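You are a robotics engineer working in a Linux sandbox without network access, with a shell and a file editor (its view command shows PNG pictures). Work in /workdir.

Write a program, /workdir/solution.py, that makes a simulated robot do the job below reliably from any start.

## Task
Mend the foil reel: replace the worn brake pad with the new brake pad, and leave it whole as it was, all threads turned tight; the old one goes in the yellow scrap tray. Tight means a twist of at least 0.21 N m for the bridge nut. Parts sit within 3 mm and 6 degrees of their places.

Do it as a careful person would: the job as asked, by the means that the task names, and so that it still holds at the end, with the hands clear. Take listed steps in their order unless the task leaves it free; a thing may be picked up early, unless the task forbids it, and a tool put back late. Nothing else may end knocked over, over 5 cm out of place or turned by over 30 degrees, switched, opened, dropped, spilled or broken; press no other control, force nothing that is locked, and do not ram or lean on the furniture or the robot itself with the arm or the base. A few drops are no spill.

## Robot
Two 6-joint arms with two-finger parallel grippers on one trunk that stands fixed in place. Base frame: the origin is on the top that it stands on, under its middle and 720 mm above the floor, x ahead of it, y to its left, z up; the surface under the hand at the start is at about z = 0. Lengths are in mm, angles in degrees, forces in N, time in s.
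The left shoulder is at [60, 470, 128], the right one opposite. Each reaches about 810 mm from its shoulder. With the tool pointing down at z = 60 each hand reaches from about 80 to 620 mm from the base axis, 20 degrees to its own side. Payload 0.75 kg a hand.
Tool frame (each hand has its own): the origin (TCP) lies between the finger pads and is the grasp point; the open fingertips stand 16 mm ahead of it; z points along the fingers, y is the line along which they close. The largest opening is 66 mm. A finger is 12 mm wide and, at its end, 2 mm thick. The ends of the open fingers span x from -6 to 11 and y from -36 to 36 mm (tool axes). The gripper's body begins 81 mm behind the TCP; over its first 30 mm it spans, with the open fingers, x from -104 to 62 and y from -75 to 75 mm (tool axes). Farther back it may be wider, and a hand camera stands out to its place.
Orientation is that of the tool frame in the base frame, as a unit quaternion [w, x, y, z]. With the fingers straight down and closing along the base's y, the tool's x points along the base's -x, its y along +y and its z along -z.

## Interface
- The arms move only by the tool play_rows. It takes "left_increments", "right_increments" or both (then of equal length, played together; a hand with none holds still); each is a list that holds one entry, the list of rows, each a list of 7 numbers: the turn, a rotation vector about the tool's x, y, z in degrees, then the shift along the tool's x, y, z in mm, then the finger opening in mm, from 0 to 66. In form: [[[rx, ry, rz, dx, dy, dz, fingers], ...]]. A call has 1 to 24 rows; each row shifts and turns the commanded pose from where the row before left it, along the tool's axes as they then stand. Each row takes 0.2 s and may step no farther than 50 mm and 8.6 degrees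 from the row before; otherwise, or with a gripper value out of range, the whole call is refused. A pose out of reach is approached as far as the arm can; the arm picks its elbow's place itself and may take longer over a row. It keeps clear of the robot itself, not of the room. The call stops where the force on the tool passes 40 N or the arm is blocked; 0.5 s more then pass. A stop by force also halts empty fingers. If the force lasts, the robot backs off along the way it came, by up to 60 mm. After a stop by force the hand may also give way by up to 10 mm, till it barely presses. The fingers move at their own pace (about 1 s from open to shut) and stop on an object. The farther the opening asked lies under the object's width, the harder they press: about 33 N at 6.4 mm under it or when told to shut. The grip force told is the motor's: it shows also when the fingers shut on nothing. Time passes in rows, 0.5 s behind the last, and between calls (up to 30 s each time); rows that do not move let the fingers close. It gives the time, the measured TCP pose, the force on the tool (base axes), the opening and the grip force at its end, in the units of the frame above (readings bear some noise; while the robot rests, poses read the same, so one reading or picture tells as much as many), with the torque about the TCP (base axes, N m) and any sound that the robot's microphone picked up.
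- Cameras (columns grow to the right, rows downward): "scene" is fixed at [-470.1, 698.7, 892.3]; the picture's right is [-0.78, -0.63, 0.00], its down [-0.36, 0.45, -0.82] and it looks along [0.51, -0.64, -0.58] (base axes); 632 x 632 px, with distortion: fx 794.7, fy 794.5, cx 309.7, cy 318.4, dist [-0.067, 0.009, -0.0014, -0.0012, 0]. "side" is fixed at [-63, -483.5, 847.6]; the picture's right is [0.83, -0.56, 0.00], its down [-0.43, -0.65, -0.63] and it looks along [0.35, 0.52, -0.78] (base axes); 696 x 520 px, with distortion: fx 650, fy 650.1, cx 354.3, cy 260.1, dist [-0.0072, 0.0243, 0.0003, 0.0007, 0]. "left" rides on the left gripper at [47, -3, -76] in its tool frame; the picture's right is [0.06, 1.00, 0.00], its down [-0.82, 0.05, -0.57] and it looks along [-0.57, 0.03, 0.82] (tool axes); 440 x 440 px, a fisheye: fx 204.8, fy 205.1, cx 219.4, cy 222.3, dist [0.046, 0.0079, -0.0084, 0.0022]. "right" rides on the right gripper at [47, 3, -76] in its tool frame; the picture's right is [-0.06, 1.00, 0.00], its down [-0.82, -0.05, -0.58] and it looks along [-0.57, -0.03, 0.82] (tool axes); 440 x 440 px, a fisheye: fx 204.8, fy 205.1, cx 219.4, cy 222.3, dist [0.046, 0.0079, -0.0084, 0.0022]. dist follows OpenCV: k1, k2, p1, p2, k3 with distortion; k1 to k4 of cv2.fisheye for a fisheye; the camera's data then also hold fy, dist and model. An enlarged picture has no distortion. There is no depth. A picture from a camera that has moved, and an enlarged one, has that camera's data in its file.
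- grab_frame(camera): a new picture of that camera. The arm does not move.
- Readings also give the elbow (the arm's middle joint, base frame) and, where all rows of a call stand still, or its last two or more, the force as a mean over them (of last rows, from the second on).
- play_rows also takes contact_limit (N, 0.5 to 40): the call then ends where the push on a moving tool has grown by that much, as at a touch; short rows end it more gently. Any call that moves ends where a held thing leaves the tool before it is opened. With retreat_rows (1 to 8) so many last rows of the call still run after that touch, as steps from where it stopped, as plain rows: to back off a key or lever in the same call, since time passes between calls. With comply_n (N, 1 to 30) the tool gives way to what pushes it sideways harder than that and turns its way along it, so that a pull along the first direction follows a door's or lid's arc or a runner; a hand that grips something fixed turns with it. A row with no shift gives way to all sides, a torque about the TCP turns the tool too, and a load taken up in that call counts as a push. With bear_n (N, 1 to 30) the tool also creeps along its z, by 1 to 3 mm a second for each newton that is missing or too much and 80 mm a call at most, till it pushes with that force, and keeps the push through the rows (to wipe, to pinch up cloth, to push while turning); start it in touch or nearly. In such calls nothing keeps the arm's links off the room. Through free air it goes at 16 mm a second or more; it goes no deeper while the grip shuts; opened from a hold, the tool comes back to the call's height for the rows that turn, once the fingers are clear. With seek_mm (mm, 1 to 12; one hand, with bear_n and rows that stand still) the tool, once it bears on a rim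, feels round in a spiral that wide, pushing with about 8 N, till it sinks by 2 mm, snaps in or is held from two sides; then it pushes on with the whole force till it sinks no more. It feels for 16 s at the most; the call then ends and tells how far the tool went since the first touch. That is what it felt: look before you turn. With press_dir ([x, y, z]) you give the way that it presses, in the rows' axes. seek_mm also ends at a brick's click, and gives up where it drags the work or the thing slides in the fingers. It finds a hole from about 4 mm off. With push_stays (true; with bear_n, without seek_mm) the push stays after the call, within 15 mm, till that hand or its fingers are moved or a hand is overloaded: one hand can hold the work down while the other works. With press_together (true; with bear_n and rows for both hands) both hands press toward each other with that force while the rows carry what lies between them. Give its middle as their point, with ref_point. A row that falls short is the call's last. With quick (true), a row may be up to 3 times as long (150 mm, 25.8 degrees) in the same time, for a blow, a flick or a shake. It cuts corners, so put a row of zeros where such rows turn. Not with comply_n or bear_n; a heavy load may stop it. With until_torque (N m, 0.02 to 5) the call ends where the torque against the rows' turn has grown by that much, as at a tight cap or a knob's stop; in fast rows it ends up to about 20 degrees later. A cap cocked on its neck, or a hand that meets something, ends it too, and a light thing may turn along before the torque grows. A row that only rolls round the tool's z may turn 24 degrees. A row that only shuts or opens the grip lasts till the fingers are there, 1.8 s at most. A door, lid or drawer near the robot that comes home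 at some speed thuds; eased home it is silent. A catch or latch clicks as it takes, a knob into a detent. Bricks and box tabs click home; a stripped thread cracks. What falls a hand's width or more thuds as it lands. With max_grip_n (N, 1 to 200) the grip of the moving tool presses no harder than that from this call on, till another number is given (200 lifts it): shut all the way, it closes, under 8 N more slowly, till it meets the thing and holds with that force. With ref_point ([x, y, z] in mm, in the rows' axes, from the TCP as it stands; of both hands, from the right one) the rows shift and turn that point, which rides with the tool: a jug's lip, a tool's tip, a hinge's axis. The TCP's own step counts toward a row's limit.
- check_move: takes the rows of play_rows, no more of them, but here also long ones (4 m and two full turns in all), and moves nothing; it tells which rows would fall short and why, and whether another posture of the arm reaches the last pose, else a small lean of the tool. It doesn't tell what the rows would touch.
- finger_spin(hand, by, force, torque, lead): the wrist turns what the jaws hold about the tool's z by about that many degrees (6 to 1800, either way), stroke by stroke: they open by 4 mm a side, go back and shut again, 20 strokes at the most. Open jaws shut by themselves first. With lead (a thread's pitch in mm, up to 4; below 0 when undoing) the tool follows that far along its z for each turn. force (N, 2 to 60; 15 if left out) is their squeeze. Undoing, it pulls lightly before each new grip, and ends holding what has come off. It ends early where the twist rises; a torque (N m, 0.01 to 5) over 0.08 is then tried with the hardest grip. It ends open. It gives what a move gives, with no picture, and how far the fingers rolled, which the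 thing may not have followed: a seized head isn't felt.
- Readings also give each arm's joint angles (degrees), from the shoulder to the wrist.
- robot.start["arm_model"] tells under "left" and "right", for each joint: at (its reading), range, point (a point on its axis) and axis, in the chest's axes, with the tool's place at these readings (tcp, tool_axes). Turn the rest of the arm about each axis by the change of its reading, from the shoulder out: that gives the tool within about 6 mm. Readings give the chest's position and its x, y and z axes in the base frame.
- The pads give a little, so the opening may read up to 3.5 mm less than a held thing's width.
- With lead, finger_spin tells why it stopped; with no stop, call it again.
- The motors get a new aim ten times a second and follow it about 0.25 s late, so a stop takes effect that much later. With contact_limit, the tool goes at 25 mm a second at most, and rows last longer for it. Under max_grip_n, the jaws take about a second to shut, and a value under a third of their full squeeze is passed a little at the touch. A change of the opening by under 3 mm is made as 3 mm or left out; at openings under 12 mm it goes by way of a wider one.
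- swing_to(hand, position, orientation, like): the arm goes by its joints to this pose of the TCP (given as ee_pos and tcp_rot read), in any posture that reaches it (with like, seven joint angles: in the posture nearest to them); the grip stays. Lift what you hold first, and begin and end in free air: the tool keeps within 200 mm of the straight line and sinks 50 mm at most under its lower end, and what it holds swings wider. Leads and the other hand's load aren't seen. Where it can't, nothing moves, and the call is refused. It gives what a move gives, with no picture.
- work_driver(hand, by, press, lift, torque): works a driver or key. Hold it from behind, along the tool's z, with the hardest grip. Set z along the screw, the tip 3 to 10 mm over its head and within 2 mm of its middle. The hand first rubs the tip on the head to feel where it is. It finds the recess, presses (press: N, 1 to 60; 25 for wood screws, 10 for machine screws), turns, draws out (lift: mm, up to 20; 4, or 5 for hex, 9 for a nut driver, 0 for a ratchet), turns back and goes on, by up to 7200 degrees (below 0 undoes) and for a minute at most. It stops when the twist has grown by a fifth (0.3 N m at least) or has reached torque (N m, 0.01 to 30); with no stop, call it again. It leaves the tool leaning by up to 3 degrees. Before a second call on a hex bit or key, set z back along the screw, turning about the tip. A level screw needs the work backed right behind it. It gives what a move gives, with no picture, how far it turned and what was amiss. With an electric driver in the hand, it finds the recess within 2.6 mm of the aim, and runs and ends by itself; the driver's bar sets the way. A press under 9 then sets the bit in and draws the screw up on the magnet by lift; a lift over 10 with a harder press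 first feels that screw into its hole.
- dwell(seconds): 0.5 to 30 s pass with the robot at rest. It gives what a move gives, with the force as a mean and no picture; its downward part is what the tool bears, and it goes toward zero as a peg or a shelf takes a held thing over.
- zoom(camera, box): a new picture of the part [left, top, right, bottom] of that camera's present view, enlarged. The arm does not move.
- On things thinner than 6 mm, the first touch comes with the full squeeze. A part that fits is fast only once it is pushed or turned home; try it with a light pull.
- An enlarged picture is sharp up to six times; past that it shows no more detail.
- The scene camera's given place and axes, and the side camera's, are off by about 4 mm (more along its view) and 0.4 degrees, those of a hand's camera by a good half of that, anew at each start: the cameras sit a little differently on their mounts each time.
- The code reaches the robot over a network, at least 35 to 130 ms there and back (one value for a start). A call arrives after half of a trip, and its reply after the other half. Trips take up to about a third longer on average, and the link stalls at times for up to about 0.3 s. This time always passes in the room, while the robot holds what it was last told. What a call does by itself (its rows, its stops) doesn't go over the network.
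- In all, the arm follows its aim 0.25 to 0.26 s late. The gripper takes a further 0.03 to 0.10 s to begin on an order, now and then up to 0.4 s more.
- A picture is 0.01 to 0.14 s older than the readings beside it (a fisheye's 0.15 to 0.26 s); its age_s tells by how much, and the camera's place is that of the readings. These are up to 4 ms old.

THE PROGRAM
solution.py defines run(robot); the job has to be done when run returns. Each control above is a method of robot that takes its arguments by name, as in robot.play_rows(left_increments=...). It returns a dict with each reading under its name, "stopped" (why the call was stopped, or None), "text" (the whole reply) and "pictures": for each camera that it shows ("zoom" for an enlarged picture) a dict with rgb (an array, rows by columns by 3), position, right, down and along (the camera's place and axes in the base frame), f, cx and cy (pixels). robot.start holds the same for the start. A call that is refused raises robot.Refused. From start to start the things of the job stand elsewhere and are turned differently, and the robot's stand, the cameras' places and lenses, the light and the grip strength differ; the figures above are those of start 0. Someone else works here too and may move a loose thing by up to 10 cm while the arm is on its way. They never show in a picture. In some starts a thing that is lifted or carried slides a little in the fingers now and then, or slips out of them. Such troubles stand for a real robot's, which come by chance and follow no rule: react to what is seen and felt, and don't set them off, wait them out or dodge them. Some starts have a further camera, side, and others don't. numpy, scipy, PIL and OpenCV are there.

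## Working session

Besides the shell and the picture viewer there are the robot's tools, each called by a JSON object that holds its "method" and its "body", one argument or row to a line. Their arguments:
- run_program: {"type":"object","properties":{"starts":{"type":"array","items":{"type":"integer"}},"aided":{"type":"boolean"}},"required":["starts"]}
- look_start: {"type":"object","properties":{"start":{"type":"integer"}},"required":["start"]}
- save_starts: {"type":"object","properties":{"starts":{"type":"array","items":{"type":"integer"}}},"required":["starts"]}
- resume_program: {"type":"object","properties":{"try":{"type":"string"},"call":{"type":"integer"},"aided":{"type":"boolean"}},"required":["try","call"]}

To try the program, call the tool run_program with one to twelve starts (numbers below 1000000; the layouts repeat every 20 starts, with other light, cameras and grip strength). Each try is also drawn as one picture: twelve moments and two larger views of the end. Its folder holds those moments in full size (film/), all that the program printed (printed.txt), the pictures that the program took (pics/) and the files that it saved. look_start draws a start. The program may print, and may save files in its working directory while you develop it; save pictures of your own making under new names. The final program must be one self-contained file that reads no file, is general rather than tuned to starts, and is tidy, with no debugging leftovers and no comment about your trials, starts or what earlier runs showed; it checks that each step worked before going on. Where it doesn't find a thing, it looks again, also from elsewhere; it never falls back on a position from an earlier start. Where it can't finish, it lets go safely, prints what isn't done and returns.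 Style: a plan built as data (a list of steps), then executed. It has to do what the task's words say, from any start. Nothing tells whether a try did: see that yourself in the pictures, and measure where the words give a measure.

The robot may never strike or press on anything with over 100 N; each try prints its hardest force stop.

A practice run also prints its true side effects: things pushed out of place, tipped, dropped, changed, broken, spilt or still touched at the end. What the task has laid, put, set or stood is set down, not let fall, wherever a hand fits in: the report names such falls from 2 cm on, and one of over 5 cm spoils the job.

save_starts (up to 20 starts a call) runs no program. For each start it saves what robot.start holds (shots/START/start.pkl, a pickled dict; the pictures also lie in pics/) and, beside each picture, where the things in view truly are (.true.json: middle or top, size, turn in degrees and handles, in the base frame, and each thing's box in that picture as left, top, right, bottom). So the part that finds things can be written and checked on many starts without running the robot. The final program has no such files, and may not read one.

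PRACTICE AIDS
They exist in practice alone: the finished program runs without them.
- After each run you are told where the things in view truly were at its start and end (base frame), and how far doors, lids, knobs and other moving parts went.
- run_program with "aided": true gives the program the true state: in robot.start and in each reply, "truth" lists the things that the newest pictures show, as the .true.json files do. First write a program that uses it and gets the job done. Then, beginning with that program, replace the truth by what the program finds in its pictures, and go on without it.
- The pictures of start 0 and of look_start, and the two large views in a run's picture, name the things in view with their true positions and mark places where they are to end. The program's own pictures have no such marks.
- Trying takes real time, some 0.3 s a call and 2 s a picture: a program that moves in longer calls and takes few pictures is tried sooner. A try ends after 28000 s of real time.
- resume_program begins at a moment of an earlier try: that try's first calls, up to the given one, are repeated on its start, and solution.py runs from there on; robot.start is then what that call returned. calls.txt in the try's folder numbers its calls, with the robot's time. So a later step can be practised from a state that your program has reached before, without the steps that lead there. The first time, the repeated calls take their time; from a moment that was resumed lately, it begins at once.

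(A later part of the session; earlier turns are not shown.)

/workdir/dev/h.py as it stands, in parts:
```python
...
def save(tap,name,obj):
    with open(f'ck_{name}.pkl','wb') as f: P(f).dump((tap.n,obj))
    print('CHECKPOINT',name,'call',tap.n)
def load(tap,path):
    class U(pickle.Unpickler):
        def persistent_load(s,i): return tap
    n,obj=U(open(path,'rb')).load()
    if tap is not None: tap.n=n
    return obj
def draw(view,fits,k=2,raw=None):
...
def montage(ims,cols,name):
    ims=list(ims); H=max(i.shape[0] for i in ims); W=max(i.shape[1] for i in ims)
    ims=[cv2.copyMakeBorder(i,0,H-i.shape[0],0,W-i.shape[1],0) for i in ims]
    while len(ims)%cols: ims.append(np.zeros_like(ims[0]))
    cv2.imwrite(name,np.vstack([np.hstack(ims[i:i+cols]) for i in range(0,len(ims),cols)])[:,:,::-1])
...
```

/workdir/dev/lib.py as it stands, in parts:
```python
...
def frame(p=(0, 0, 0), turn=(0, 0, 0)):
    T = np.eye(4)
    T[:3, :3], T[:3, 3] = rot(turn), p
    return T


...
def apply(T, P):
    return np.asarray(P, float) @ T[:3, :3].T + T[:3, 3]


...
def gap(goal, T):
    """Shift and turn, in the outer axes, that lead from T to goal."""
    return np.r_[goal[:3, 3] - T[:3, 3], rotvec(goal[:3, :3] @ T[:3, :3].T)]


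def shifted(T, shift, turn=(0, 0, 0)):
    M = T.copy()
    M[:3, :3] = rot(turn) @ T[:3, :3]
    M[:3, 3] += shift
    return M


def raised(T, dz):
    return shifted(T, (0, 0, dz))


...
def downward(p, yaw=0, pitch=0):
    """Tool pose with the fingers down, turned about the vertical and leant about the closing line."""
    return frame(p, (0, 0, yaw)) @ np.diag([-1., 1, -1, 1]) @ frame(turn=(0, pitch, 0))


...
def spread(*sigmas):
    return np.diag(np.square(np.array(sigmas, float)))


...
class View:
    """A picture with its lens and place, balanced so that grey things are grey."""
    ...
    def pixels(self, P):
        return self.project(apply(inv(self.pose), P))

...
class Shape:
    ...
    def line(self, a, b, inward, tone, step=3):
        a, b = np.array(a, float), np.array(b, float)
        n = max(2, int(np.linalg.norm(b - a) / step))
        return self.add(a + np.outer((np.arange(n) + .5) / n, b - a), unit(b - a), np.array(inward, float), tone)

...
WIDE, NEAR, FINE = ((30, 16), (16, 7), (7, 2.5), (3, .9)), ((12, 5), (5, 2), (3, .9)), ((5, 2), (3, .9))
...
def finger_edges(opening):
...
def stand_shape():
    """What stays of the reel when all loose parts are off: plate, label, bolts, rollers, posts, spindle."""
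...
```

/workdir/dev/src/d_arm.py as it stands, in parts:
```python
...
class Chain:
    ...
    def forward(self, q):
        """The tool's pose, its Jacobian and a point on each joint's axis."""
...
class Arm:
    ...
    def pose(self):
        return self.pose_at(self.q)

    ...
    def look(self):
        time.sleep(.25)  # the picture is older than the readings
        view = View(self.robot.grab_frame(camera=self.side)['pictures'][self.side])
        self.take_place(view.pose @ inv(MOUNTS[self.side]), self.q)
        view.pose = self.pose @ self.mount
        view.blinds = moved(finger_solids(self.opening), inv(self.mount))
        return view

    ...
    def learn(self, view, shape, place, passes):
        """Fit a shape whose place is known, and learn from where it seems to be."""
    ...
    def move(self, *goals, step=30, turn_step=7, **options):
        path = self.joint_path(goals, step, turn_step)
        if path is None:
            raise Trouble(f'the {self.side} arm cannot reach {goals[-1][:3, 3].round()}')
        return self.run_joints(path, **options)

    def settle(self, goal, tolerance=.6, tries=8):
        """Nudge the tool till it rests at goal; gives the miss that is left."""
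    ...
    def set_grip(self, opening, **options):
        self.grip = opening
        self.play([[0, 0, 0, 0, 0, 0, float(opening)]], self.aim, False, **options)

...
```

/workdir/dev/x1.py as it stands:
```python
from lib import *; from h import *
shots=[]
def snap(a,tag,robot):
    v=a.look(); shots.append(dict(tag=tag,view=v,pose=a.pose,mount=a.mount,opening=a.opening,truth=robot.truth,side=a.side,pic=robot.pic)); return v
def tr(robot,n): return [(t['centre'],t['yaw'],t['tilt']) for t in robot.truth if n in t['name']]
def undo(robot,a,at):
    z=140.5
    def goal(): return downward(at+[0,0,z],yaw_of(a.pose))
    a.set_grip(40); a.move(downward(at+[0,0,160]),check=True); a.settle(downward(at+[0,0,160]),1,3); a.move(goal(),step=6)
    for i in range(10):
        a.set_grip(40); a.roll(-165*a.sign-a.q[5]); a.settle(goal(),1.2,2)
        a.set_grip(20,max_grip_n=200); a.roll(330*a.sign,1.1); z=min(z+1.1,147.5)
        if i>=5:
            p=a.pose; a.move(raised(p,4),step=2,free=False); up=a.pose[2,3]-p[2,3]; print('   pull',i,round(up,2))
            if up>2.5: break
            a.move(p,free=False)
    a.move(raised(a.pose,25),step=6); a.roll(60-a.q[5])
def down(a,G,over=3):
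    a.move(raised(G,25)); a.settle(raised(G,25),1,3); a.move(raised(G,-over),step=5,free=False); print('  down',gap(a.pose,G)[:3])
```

View /workdir/runs/017_start6/m.png

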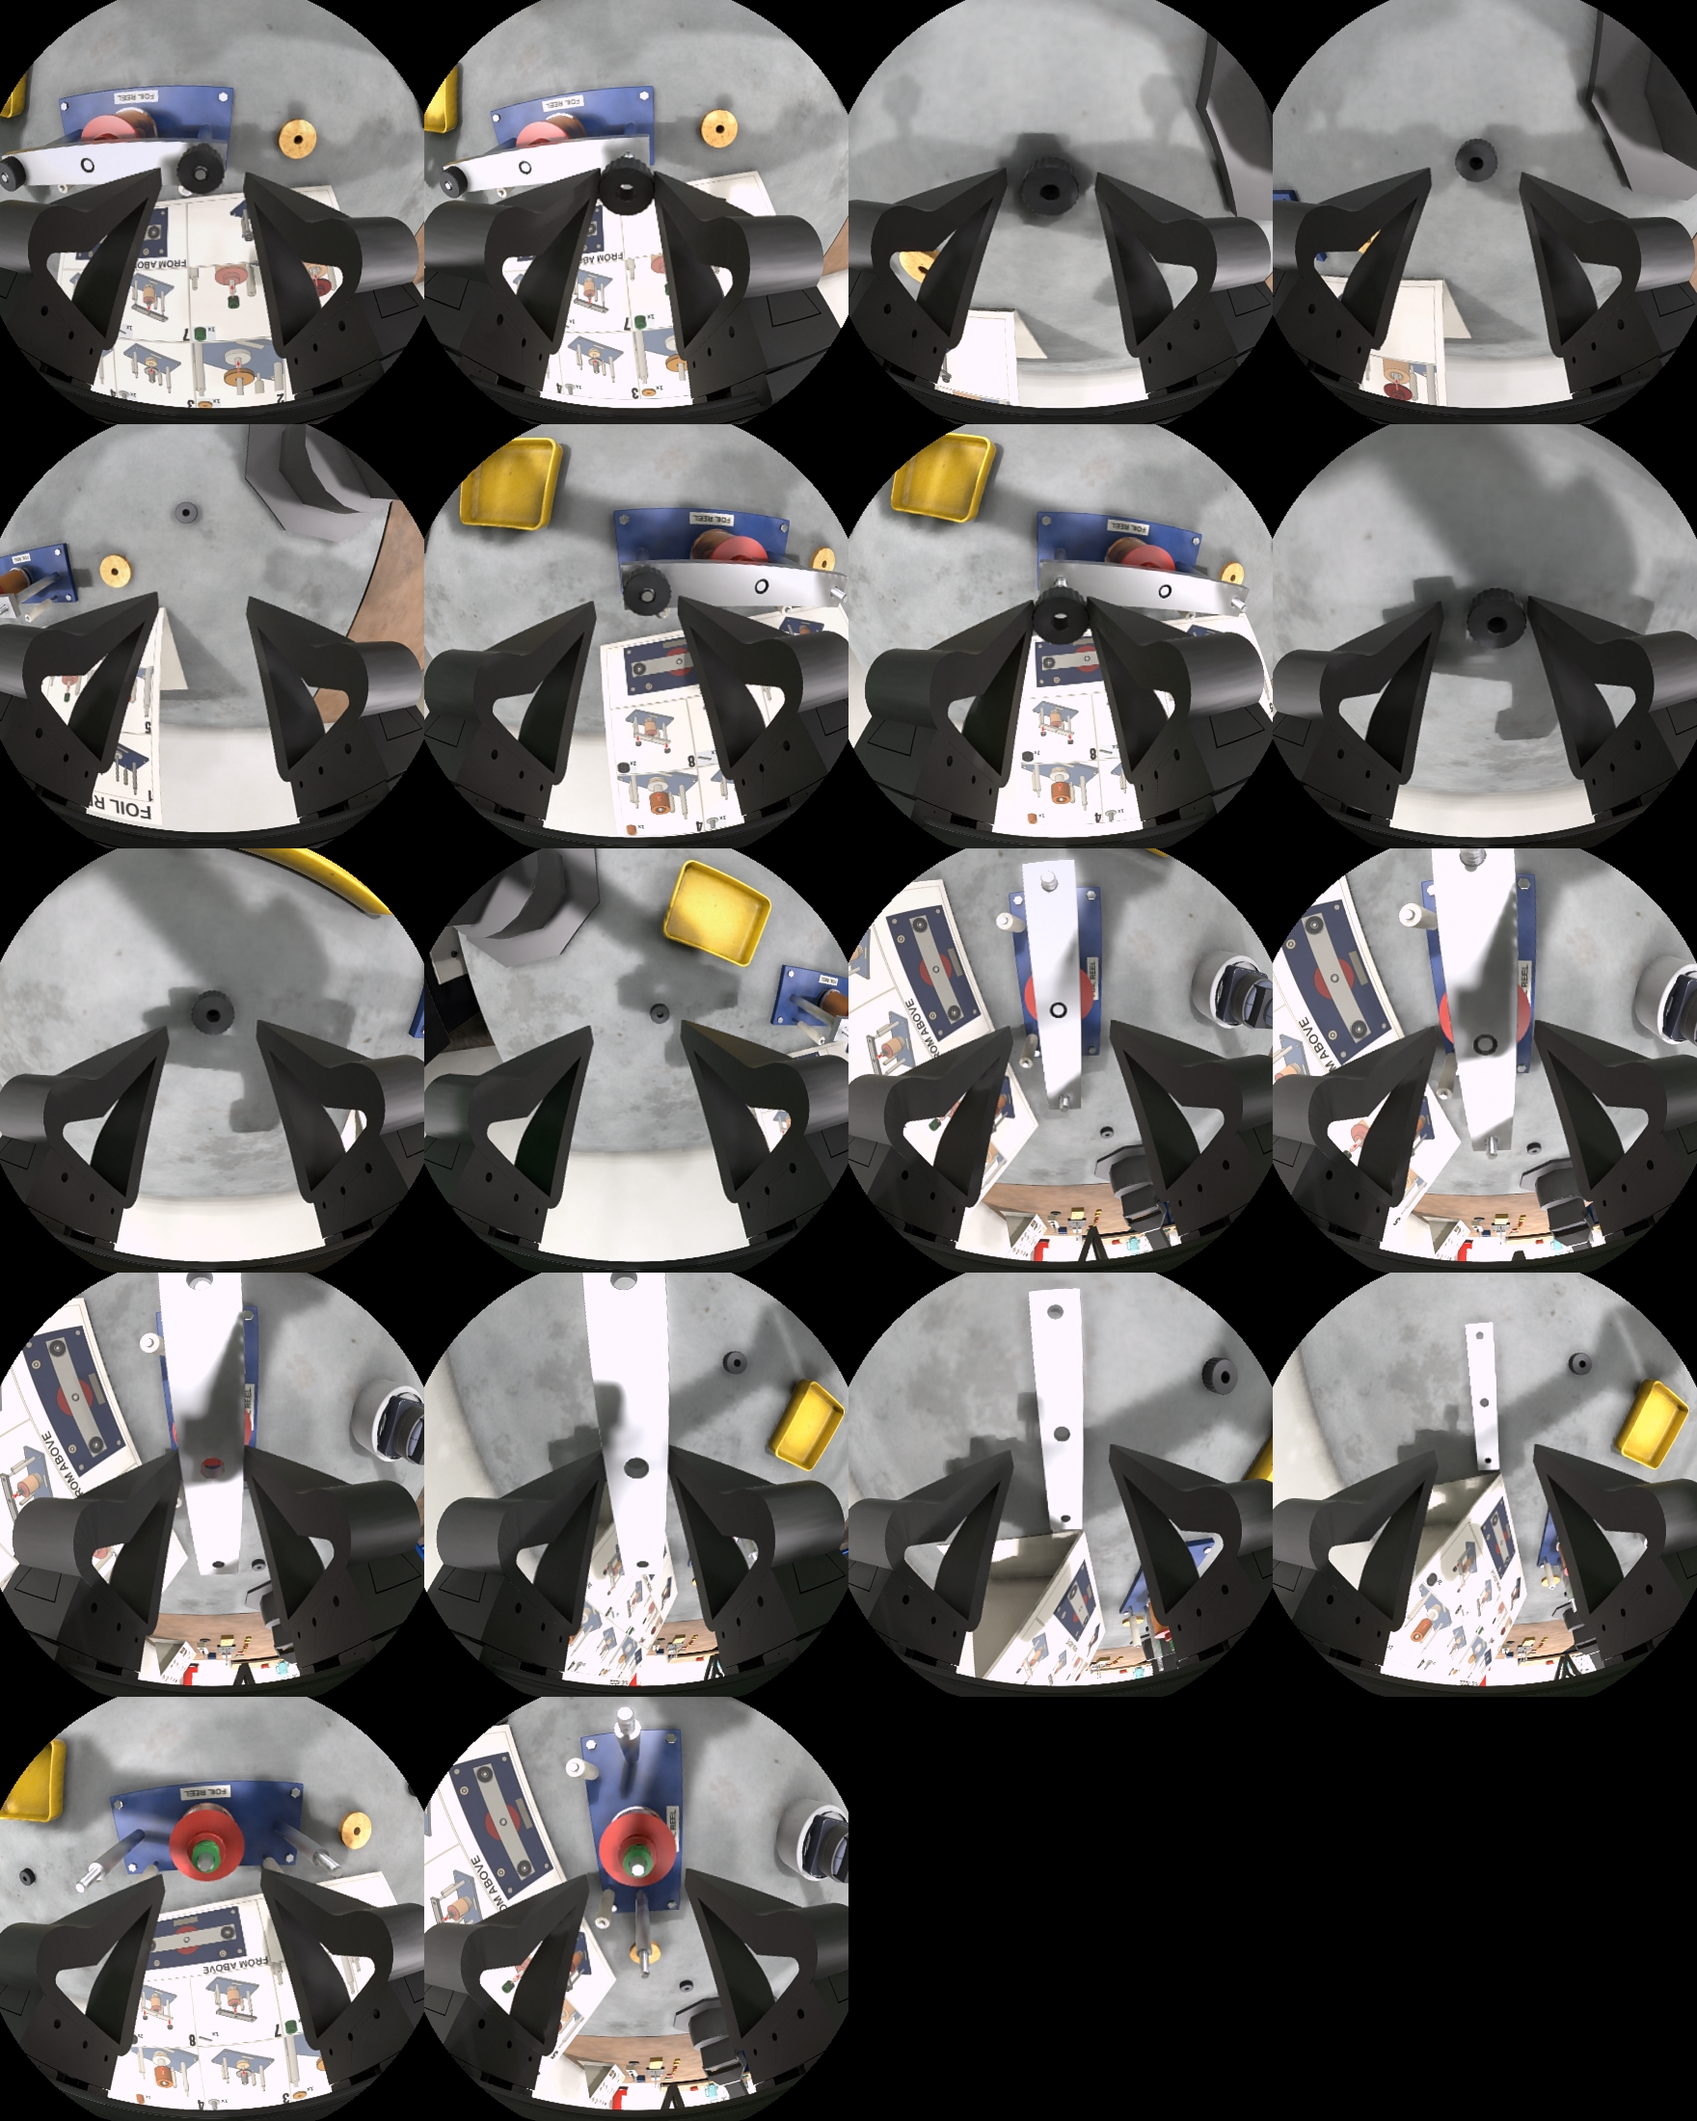

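```bash
cd /workdir; cat > solution.py <<'E'
import sys,re; sys.path.insert(0,'/workdir/dev')
from x1 import *
def run(robot):
    robot=Tap(robot); A,W=load(robot,'/workdir/runs/017_start6/ck_bar.pkl'); c=W[:3,3]; S=stand_shape()
    a=A['right']
    def zoom(a,tag):
        r=robot.zoom(camera=a.side,box=[140,100,300,260]); cv2.imwrite(f'z_{tag}.png',r['pictures']['zoom']['rgb'][:,:,::-1])
    for name,side,bottom,tips,w,spot in (('spring','right',96,100.5,19,(260,-190)),('flange','right',82,89.5,28,(320,-390)),('roll','right',32,64,54,(420,-440)),('hub','left',27,62,22,(310,400))):
        if side!=a.side: a.move(downward([250,-330,200],0)); a=A[side]
        a.set_grip(min(66,w+18)); G=downward(c+[0,0,tips+16],0); H=downward(c+[0,0,165],0)
        a.move(H,check=True); f=a.learn(snap(a,name+' on',robot),S,W,FINE); zoom(a,name+'_on'); a.settle(H,1,3); a.move(G,step=10); print(name,f.support,'arrive',gap(a.pose,G),a.settle(G,.8,3)); snap(a,name+' open',robot)
        a.set_grip(max(w-9,12.5)); print(' grip',a.opening,gap(a.pose,G),a.reply[side+'_gripper_force'])
        up=raised(G,130-bottom); ok=a.move(up,step=8); print(' up',ok,gap(a.pose,up),a.reply[side+'_force']); snap(a,name+' held',robot); zoom(a,name+'_held'); print(tr(robot,name))
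        top=raised(G,150-bottom); a.move(top,downward([*spot,top[2,3]]),check=True); snap(a,name+' held2',robot);print(tr(robot,name))
        down(a,downward([*spot,tips+16-bottom])); a.set_grip(min(66,w+18)); snap(a,name+' down',robot); a.move(downward([*spot,tips+16-bottom+45]),step=10); snap(a,name+' table',robot); zoom(a,name+'_table'); print(tr(robot,name))
        a.move(downward([*spot,170])); snap(a,name+' far',robot)
    for yaw in (0,-90): a.move(downward(c+[0,0,160],yaw)); f=a.learn(snap(a,'pad on',robot),S,W,FINE); print(f.support); zoom(a,f'pad_on{yaw}')
    save(robot,'stack',(A,W))
    pickle.dump(shots,open('shots.pkl','wb')); montage([draw(s['view'],[],1)[20:330,60:380] for s in shots],7,'m.png')
E
```

```text
(no output)
```

{"method": "resume_program", "body": {
  "try": "runs/017_start6",
  "call": 208,
  "aided": true
}}

```text
start 6: the program ran to its end; ended at 425 s after 126 calls; force stops 0; side effects: none; picture: runs/018_start6/film.png
truly, at the start (base frame, mm): new brake pad middle [230.0, 193.0, 5.0], turned 107.0 degrees; reel hub middle [230.0, 0.0, 54.0], turned -90.0 degrees; narrow foil roll middle [230.0, 0.0, 57.0], turned -90.0 degrees; reel flange middle [230.0, 0.0, 89.0], turned -90.0 degrees; brake spring middle [230.0, 0.0, 104.0], turned -90.0 degrees; bridge bar middle [230.0, 0.0, 117.0], turned -90.0 degrees; bridge nut middle [230.0, 80.0, 129.0], turned -90.0 degrees; bridge nut middle [230.0, -80.0, 129.0], turned -90.0 degrees; worn brake pad middle [230.0, 0.0, 23.0], turned -90.0 degrees; yellow scrap tray top [123.0, -226.0, 4.0], turned -109.0 degrees; leaflet middle [420.0, 75.0, 133.0], turned -80.0 degrees; yellow scrap tray middle [123.0, -226.0, 14.0], turned -109.0 degrees
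truly, at the end (base frame, mm): new brake pad middle [230.0, 193.0, 5.0], turned 107.0 degrees; reel hub middle [310.0, 400.0, 27.0], turned -89.0 degrees; narrow foil roll middle [418.0, -439.0, 25.0], turned -89.0 degrees; reel flange middle [321.0, -384.0, 7.0], turned -90.0 degrees; brake spring middle [260.0, -188.0, 8.0], turned -89.0 degrees; bridge bar middle [379.0, -251.0, 5.0], turned -90.0 degrees; bridge nut middle [151.0, 299.0, 7.0], turned -47.0 degrees; bridge nut middle [259.0, -301.0, 7.0], turned -168.0 degrees; worn brake pad middle [230.0, 0.0, 23.0], turned -89.0 degrees; yellow scrap tray top [123.0, -226.0, 4.0], turned -109.0 degrees; leaflet middle [420.0, 75.0, 133.0], turned -80.0 degrees; yellow scrap tray middle [123.0, -226.0, 14.0], turned -109.0 degrees
spring 0.7274561099064967 arrive [ 0.71  1.74  2.88  0.56 -0.36  0.2 ] 0.7910608452205813
 grip 17.5 [ 1.15 -0.15 -0.63  0.08  0.2  -0.03] 32.9
 up True [-0.65 -0.58 -4.5  -0.63  0.52 -0.13] [0.8, 1.0, -4.8]
[([228.0, 0.0, 134.0], -90.0, 1)]
[([254.0, -191.0, 162.0], -90.0, 1)]
  down [0.72 1.01 0.88]
[([260.0, -188.0, 8.0], -89.0, 0)]
flange 0.7463345193066419 arrive [-0.74 -2.55  1.12  0.23 -0.34  0.06] 0.6765481543809533
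 grip 26.9 [ 0.95  0.22 -0.24 -0.25  0.21 -0.21] 32.7
 up True [ 0.6   1.13 -5.06 -0.51  0.3  -0.28] [1.5, 2.5, -3.8]
[([229.0, 2.0, 133.0], -90.0, 0)]
[([314.0, -389.0, 161.0], -90.0, 1)]
  down [ 1.98 -0.27  2.45]
[([321.0, -384.0, 7.0], -90.0, 0)]
roll 0.7471027841368303 arrive [-0.97 -3.92  3.16 -0.2   0.14 -0.16] 1.277782819154535
 grip 53.2 [ 1.66  0.41  1.37  0.12 -0.09  0.19] 28.2
 up True [-0.04  1.65  0.16 -0.14 -0.03 -0.24] [-3.6, -10.1, -5.0]
[([229.0, 2.0, 154.0], -89.0, 0)]
[([412.0, -440.0, 170.0], -89.0, 1)]
  down [ 0.4  -0.35  3.51]
[([418.0, -439.0, 25.0], -89.0, 0)]
hub 0.7391135224489833 arrive [ 0.28 -0.54  4.22  0.1   0.02  0.16] 0.7218277960246254
 grip 23.1 [-0.24  0.18 -1.79  0.1   0.14  0.14] 32.5
 up True [-0.72  0.46 -9.18  0.49  0.1   0.23] [-2.0, 5.8, -4.2]
[([230.0, 1.0, 150.0], -88.0, 0)]
[([309.0, 403.0, 182.0], -89.0, 1)]
  down [-0.28 -0.31  0.99]
[([310.0, 400.0, 27.0], -89.0, 0)]
0.7465183279754066
0.7717513209139019
CHECKPOINT stack call 334
```

View /workdir/runs/018_start6/m.png

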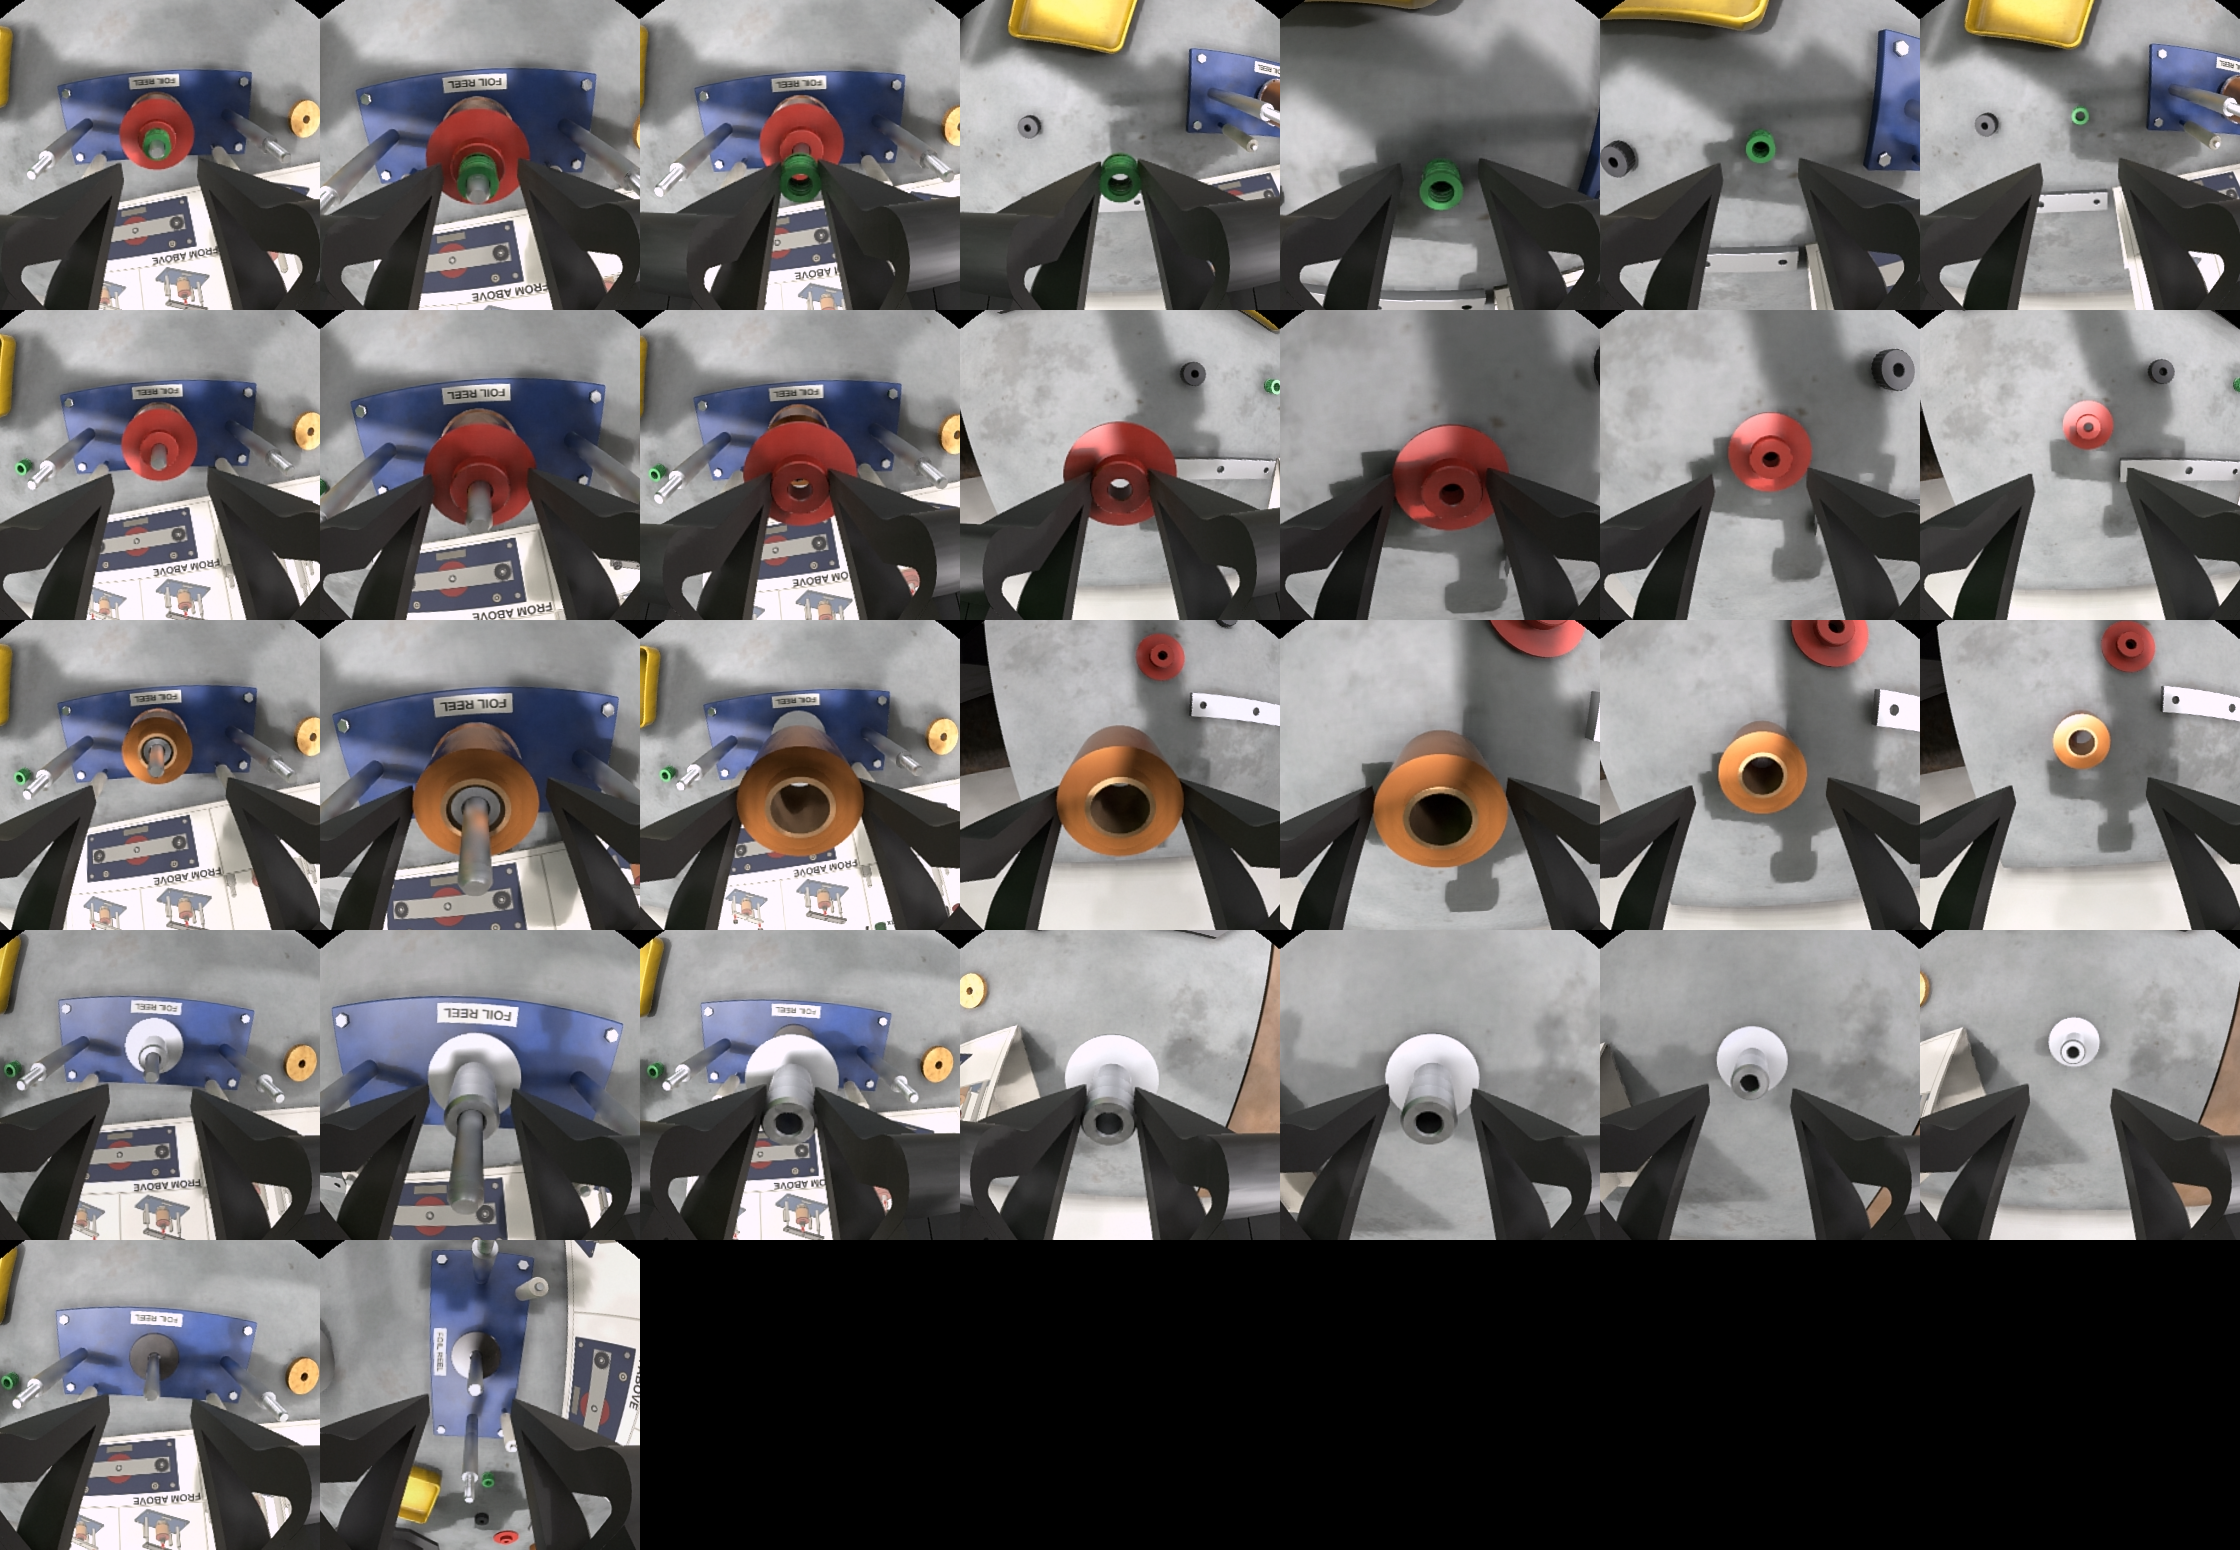

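```bash
cd /workdir/runs/018_start6; python - <<'E'
import sys; sys.path.insert(0,'/workdir/dev')
from h import *
import glob
fs=[f'z_{n}_{k}.png' for n in ('spring','flange','roll','hub') for k in ('on','held','table')]+['z_pad_on0.png','z_pad_on-90.png']
montage([cv2.resize(cv2.imread(f)[:,:,::-1],(320,320)) for f in fs],6,'zz.png')
E
```

```text
(no output)
```

View /workdir/runs/018_start6/zz.png

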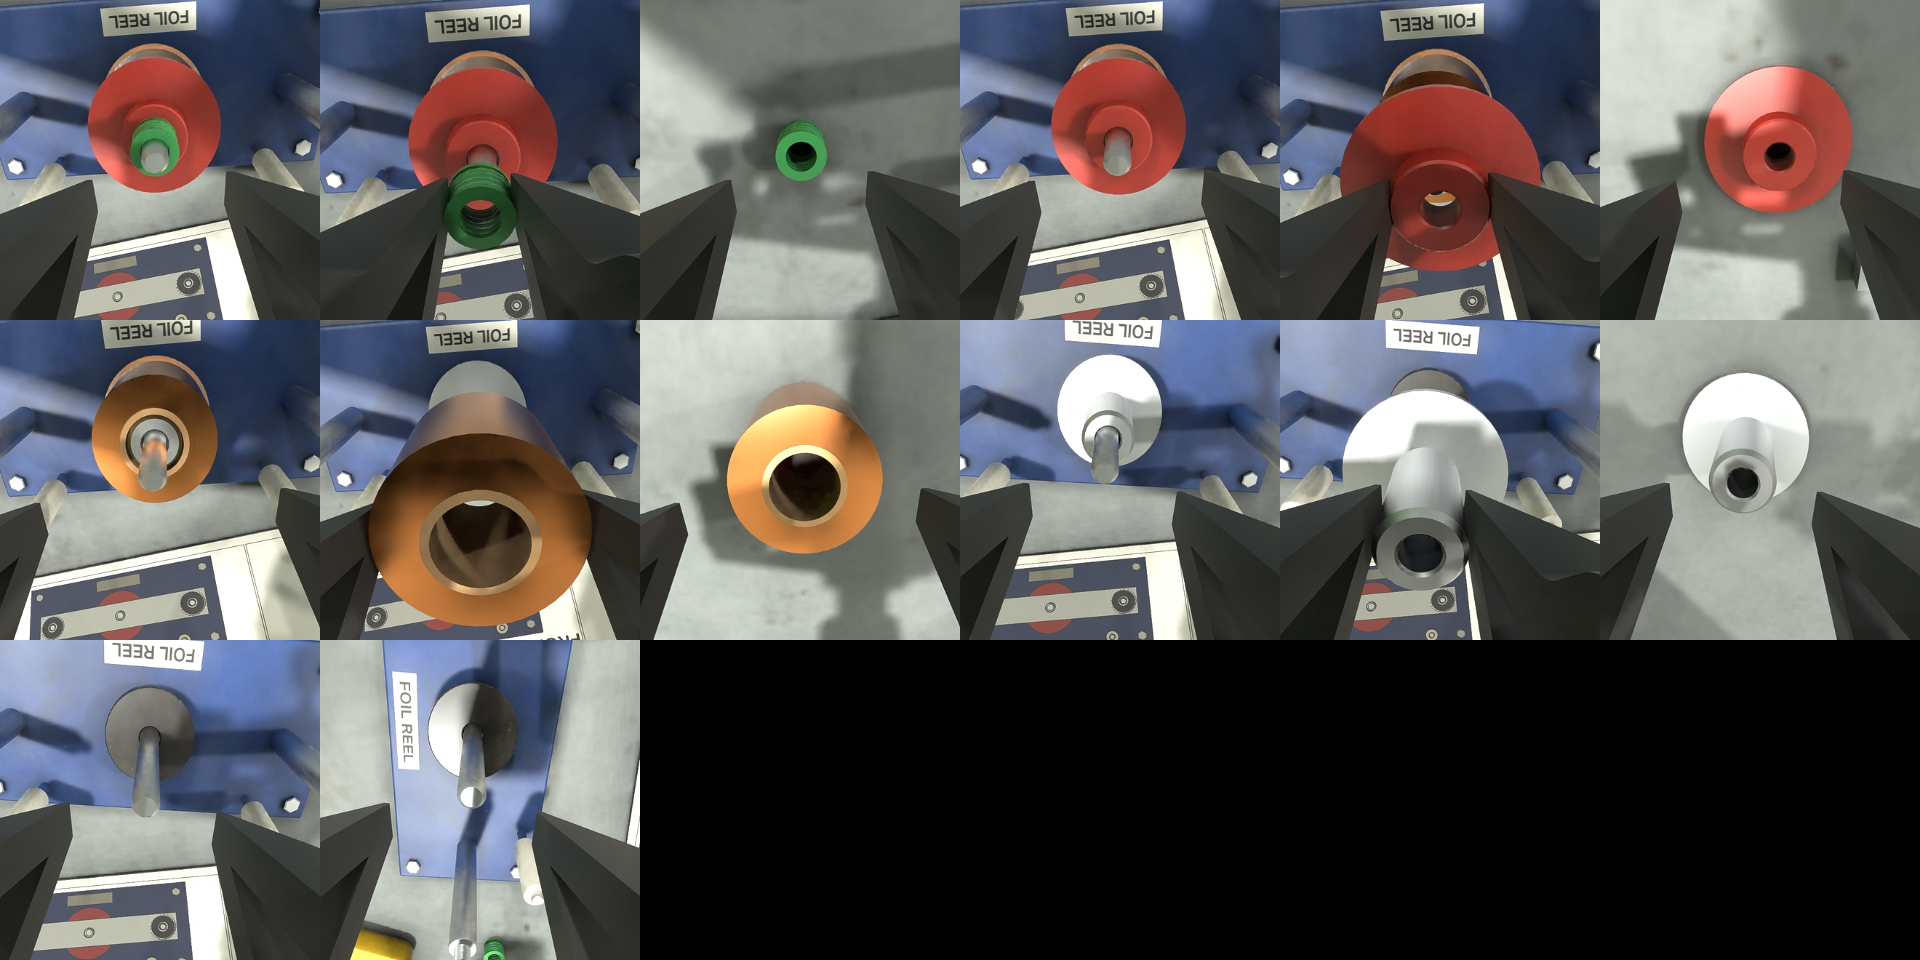

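```bash
cd /workdir; cat > solution.py <<'E'
import sys,re; sys.path.insert(0,'/workdir/dev')
from x1 import *
def run(robot):
    robot=Tap(robot); A,W=load(robot,'/workdir/runs/018_start6/ck_stack.pkl'); c=W[:3,3]; S=stand_shape()
    a=A['left']; a.set_grip(64); Z=[]
    cams={k:View(robot.grab_frame(camera=k)['pictures'][k]) for k in ('scene','side')}
    for yaw in (-90,-45,0,45,90,-135):
        a.move(downward(c+[-20,40,190],yaw))
        for k,v in cams.items():
            u=v.pixels(a.pose[:3,3]+[0,0,80]); h=125 if k=='side' else 135
            r=robot.zoom(camera=k,box=[int(max(0,u[0]-h)),int(max(0,u[1]-h)),int(u[0]+h),int(u[1]+h)]); Z.append((k,yaw,View(r['pictures']['zoom']),a.pose))
    pickle.dump(Z,open('Z.pkl','wb'))
    for yaw,pitch in ((45,0),(-45,0),(0,-20),(0,20),(45,15),(-45,15),(45,-15),(-45,-15)):
        G=downward(c+[0,0,19.5],yaw,pitch)@frame((0,0,-16)); H=raised(G,125)
        a.move(raised(a.pose,5),H); f=a.learn(a.look(),S,W,FINE); a.settle(H,1,3); a.move(raised(G,60),step=10); a.settle(raised(G,60),1,3)
        ok=a.move(G,step=3,free=False); g=gap(a.pose,G); F=a.reply['left_force']
        a.move(shifted(G,-np.r_[0,0,4]),step=3,free=False); print(yaw,pitch,ok,g,F,'then',gap(a.pose,G)[:3],a.reply['left_force']); snap(a,'low',robot)
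        a.move(raised(G,30),H,step=12)
    montage([draw(s['view'],[],1) for s in shots],4,'m.png')
E
```

```text
(no output)
```

{"method": "resume_program", "body": {
  "try": "runs/018_start6",
  "call": 334,
  "aided": true
}}

```text
start 6: the program crashed; ended at 438 s after 18 calls; force stops 0; side effects: none; picture: runs/019_start6/film.png
truly, at the start (base frame, mm): new brake pad middle [230.0, 193.0, 5.0], turned 107.0 degrees; reel hub middle [230.0, 0.0, 54.0], turned -90.0 degrees; narrow foil roll middle [230.0, 0.0, 57.0], turned -90.0 degrees; reel flange middle [230.0, 0.0, 89.0], turned -90.0 degrees; brake spring middle [230.0, 0.0, 104.0], turned -90.0 degrees; bridge bar middle [230.0, 0.0, 117.0], turned -90.0 degrees; bridge nut middle [230.0, 80.0, 129.0], turned -90.0 degrees; bridge nut middle [230.0, -80.0, 129.0], turned -90.0 degrees; worn brake pad middle [230.0, 0.0, 23.0], turned -90.0 degrees; yellow scrap tray top [123.0, -226.0, 4.0], turned -109.0 degrees; leaflet middle [420.0, 75.0, 133.0], turned -80.0 degrees; yellow scrap tray middle [123.0, -226.0, 14.0], turned -109.0 degrees
truly, at the end (base frame, mm): new brake pad middle [230.0, 193.0, 5.0], turned 107.0 degrees; reel hub middle [309.0, 400.0, 27.0], turned -89.0 degrees; narrow foil roll middle [419.0, -439.0, 25.0], turned -89.0 degrees; reel flange middle [318.0, -383.0, 7.0], turned -90.0 degrees; brake spring middle [260.0, -187.0, 8.0], turned -89.0 degrees; bridge bar middle [379.0, -251.0, 5.0], turned -90.0 degrees; bridge nut middle [151.0, 299.0, 7.0], turned -47.0 degrees; bridge nut middle [259.0, -301.0, 7.0], turned -168.0 degrees; worn brake pad middle [230.0, 0.0, 23.0], turned -89.0 degrees; yellow scrap tray top [123.0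, -226.0, 4.0], turned -109.0 degrees; leaflet middle [420.0, 75.0, 133.0], turned -80.0 degrees; yellow scrap tray middle [123.0, -226.0, 14.0], turned -109.0 degrees
Traceback (most recent call last):
  File "solution.py", line 8, in run
    a.move(downward(c+[-20,40,190],yaw))
    ~~~~~~^^^^^^^^^^^^^^^^^^^^^^^^^^^^^^
  File "/workdir/dev/lib.py", line 547, in move
    raise Trouble(f'the {self.side} arm cannot reach {goals[-1][:3, 3].round()}')
lib.Trouble: the left arm cannot reach [210.  40. 190.]
```

```bash
cd /workdir; sed -i 's/for yaw in (-90,-45,0,45,90,-135):/for yaw in (-135,-90,-45,0,45,90):/' solution.py
```

```text
(no output)
```

{"method": "resume_program", "body": {
  "try": "runs/018_start6",
  "call": 334,
  "aided": true
}}

```text
start 6: the program crashed; ended at 473 s after 39 calls; force stops 0; side effects: none; picture: runs/020_start6/film.png
truly, at the start (base frame, mm): new brake pad middle [230.0, 193.0, 5.0], turned 107.0 degrees; reel hub middle [230.0, 0.0, 54.0], turned -90.0 degrees; narrow foil roll middle [230.0, 0.0, 57.0], turned -90.0 degrees; reel flange middle [230.0, 0.0, 89.0], turned -90.0 degrees; brake spring middle [230.0, 0.0, 104.0], turned -90.0 degrees; bridge bar middle [230.0, 0.0, 117.0], turned -90.0 degrees; bridge nut middle [230.0, 80.0, 129.0], turned -90.0 degrees; bridge nut middle [230.0, -80.0, 129.0], turned -90.0 degrees; worn brake pad middle [230.0, 0.0, 23.0], turned -90.0 degrees; yellow scrap tray top [123.0, -226.0, 4.0], turned -109.0 degrees; leaflet middle [420.0, 75.0, 133.0], turned -80.0 degrees; yellow scrap tray middle [123.0, -226.0, 14.0], turned -109.0 degrees
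truly, at the end (base frame, mm): new brake pad middle [230.0, 193.0, 5.0], turned 107.0 degrees; reel hub middle [309.0, 400.0, 27.0], turned -89.0 degrees; narrow foil roll middle [419.0, -439.0, 25.0], turned -89.0 degrees; reel flange middle [318.0, -383.0, 7.0], turned -90.0 degrees; brake spring middle [260.0, -187.0, 8.0], turned -89.0 degrees; bridge bar middle [379.0, -251.0, 5.0], turned -90.0 degrees; bridge nut middle [151.0, 299.0, 7.0], turned -47.0 degrees; bridge nut middle [259.0, -301.0, 7.0], turned -168.0 degrees; worn brake pad middle [230.0, 0.0, 23.0], turned -89.0 degrees; yellow scrap tray top [123.0, -226.0, 4.0], turned -109.0 degrees; leaflet middle [420.0, 75.0, 133.0], turned -80.0 degrees; yellow scrap tray middle [123.0, -226.0, 14.0], turned -109.0 degrees
45 0 True [ 0.28 -0.39  6.43  0.02 -0.12 -0.05] [1.5, -1.0, 11.8] then [ 0.66 -1.2   6.65] [0.2, 1.6, 13.5]
-45 0 True [ 0.55  0.11  6.66 -0.72 -0.31  0.39] [0.5, -1.5, 13.2] then [ 0.83 -0.4   6.68] [-0.6, 0.7, 14.5]
Traceback (most recent call last):
  File "solution.py", line 15, in run
    a.move(raised(a.pose,5),H); f=a.learn(a.look(),S,W,FINE); a.settle(H,1,3); a.move(raised(G,60),step=10); a.settle(raised(G,60),1,3)
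    ~~~~~~^^^^^^^^^^^^^^^^^^^^
  File "/workdir/dev/lib.py", line 547, in move
    raise Trouble(f'the {self.side} arm cannot reach {goals[-1][:3, 3].round()}')
lib.Trouble: the left arm cannot reach [225.   0. 160.]
```

```bash
cd /workdir/runs/020_start6; cat > /workdir/dev/handpic.py <<'E'
import sys; sys.path.insert(0,'/workdir/dev')
from x1 import *
Z=pickle.load(open('/workdir/runs/020_start6/Z.pkl','rb'))
def wire(im,v,T,P,col):
    from scipy.spatial import ConvexHull
    h=ConvexHull(P); uv=v.pixels(apply(T,P)); E={}
    for s,eq in zip(h.simplices,h.equations):
        for i in range(3): E.setdefault(tuple(sorted((s[i],s[(i+1)%3]))),[]).append(eq)
    for (i,j),eqs in E.items():
        if np.abs(eqs[0]-eqs[1]).max()>1e-6: cv2.line(im,tuple(int(x) for x in uv[i]*8),tuple(int(x) for x in uv[j]*8),col,1,cv2.LINE_AA,3)
def B(lo,hi): return np.array([[x,y,z] for x in (lo[0],hi[0]) for y in (lo[1],hi[1]) for z in (lo[2],hi[2])],float)
def show(bodies,name,sel=None):
    ims=[]
    for n,(k,yaw,v,T) in enumerate(Z):
        if sel and n not in sel: continue
        im=(255*(np.clip(v.rgb,0,255)/255)**.55).astype(np.uint8).copy()
        for P,col in zip(bodies,[(255,0,0),(0,255,0),(0,128,255),(255,255,0),(255,0,255),(0,255,255)]*3): wire(im,v,T,P,col)
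        cv2.circle(im,tuple(int(x) for x in v.pixels(T[:3,3])),3,(255,0,0),-1)
        cv2.putText(im,f'{n} {k} {yaw}',(5,20),0,.7,(255,0,0),2); ims.append(im)
    montage(ims,3,name)
if __name__=='__main__': show([],'h0.png',[0,2,4,6,8,10]); show([],'h1.png',[1,3,5,7,9,11]); print(Z[0][2].rgb.shape)
E
python /workdir/dev/handpic.py
```

```text
(632, 632, 3)
```

View /workdir/runs/020_start6/h0.png

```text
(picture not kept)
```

```bash
cd /workdir/runs/020_start6; cat > /workdir/dev/handpic2.py <<'E'
from handpic import *
A,W=load(None,'/workdir/runs/018_start6/ck_stack.pkl')
for k,yaw,v,T in Z:
    f=Fit(v,finger_edges(64),T,spread(5,5,5,.1,.1,.1),WIDE); d=f.pose[:3,3]-T[:3,3]; print(k,yaw,f.support,d)
    v.d=d
for cam in ('scene','side'):
    d=np.median([v.d for k,_,v,_ in Z if k==cam],0)
    for k,_,v,_ in Z:
        if k==cam: v.pose=shifted(v.pose,-d)
def mirror(P): P=np.array(P,float); return np.vstack([P,P*[1,-1,1]])
rail=mirror([[x,y,z] for z in (-79,-104) for x,y in ((-28,0),(-22,75),(22,75),(38,20))])
cube=apply(MOUNTS['left'],B((-8,-8,-17),(8,8,0)))
d405=mirror([[x,23,z] for x,z in ((-66,-118),(-104,-98),(-116,-122),(-78,-143))])
motor=B((-30,-25,-150),(25,25,-104))
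fing=[P*[1,s,1]+[0,s*32,0] for s in (-1,1) for P in (np.vstack([BLADE,KNUCKLE]),)]
show([rail,cube,d405,motor]+fing,'h0.png',[0,2,4,6,8,10]); show([rail,cube,d405,motor]+fing,'h1.png',[1,3,5,7,9,11])
a=A['left']; T,J,pts=a.chain.forward(a.q); print(apply(inv(T),pts))
E
cd /workdir/runs/020_start6; PYTHONPATH=/workdir/dev python /workdir/dev/handpic2.py
```

```text
Traceback (most recent call last):
  File "/workdir/dev/handpic2.py", line 1, in <module>
    from handpic import *
  File "/workdir/dev/handpic.py", line 2, in <module>
    from x1 import *
  File "/workdir/dev/x1.py", line 1, in <module>
    from lib import *; from h import *
    ^^^^^^^^^^^^^^^^^
  File "/workdir/dev/lib.py", line 3, in <module>
    import cv2
ModuleNotFoundError: No module named 'cv2'
```

View /workdir/runs/020_start6/h0.png

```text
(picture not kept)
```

```bash
cd /workdir/runs/020_start6; sed -i 's/^    montage(ims,3,name)/    montage([i[60:500,150:520] if k=="scene" else i[40:480,120:600] for i in ims],3,name)/' /workdir/dev/handpic.py; python /workdir/dev/handpic2.py
```

```text
scene -135 0.19017502755845353 [3.43 2.21 2.08]
side -135 0.6609225046197806 [7.69 1.01 9.16]
scene -90 0.5271867947689706 [6.07 3.52 8.29]
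side -90 0.6421713830052691 [ 9.75 -0.53  8.91]
scene -45 0.6968150427189693 [10.55  0.61  4.45]
side -45 0.8531575955697105 [7.21 1.61 9.6 ]
scene 0 0.6126953649617458 [-0.95  9.5  14.43]
side 0 0.6324811374292265 [8.48 0.44 9.37]
scene 45 0.2708210164011341 [-3.93 -5.08  0.06]
side 45 0.28541839881631437 [-1.19 -0.63 -0.93]
scene 90 0.2803276582789135 [ 0.25 -6.01  1.04]
side 90 0.3900301506965895 [-2.85 -6.16  4.44]
[[ 473.15 -159.92   80.62]
 [ 473.1  -160.65   32.63]
 [ 283.28  -98.41 -199.01]
 [  94.37  -32.79 -199.47]
 [  -0.12   -0.09 -199.75]
 [  -0.03   -0.    -95.02]]
```

```bash
cd /workdir/runs/020_start6; sed -i 's/d=np.median(\[v.d for k,_,v,_ in Z if k==cam\],0)/d=np.array({"scene":(8,2,6.4),"side":(8.3,.6,9.3)}[cam])/' /workdir/dev/handpic2.py; python /workdir/dev/handpic2.py >/dev/null; python -c "
import cv2
for n in ('h0','h1'): cv2.imwrite(n+'.png',cv2.resize(cv2.imread(n+'.png'),None,fx=1.4,fy=1.4,interpolation=cv2.INTER_CUBIC))"
```

```text
(no output)
```

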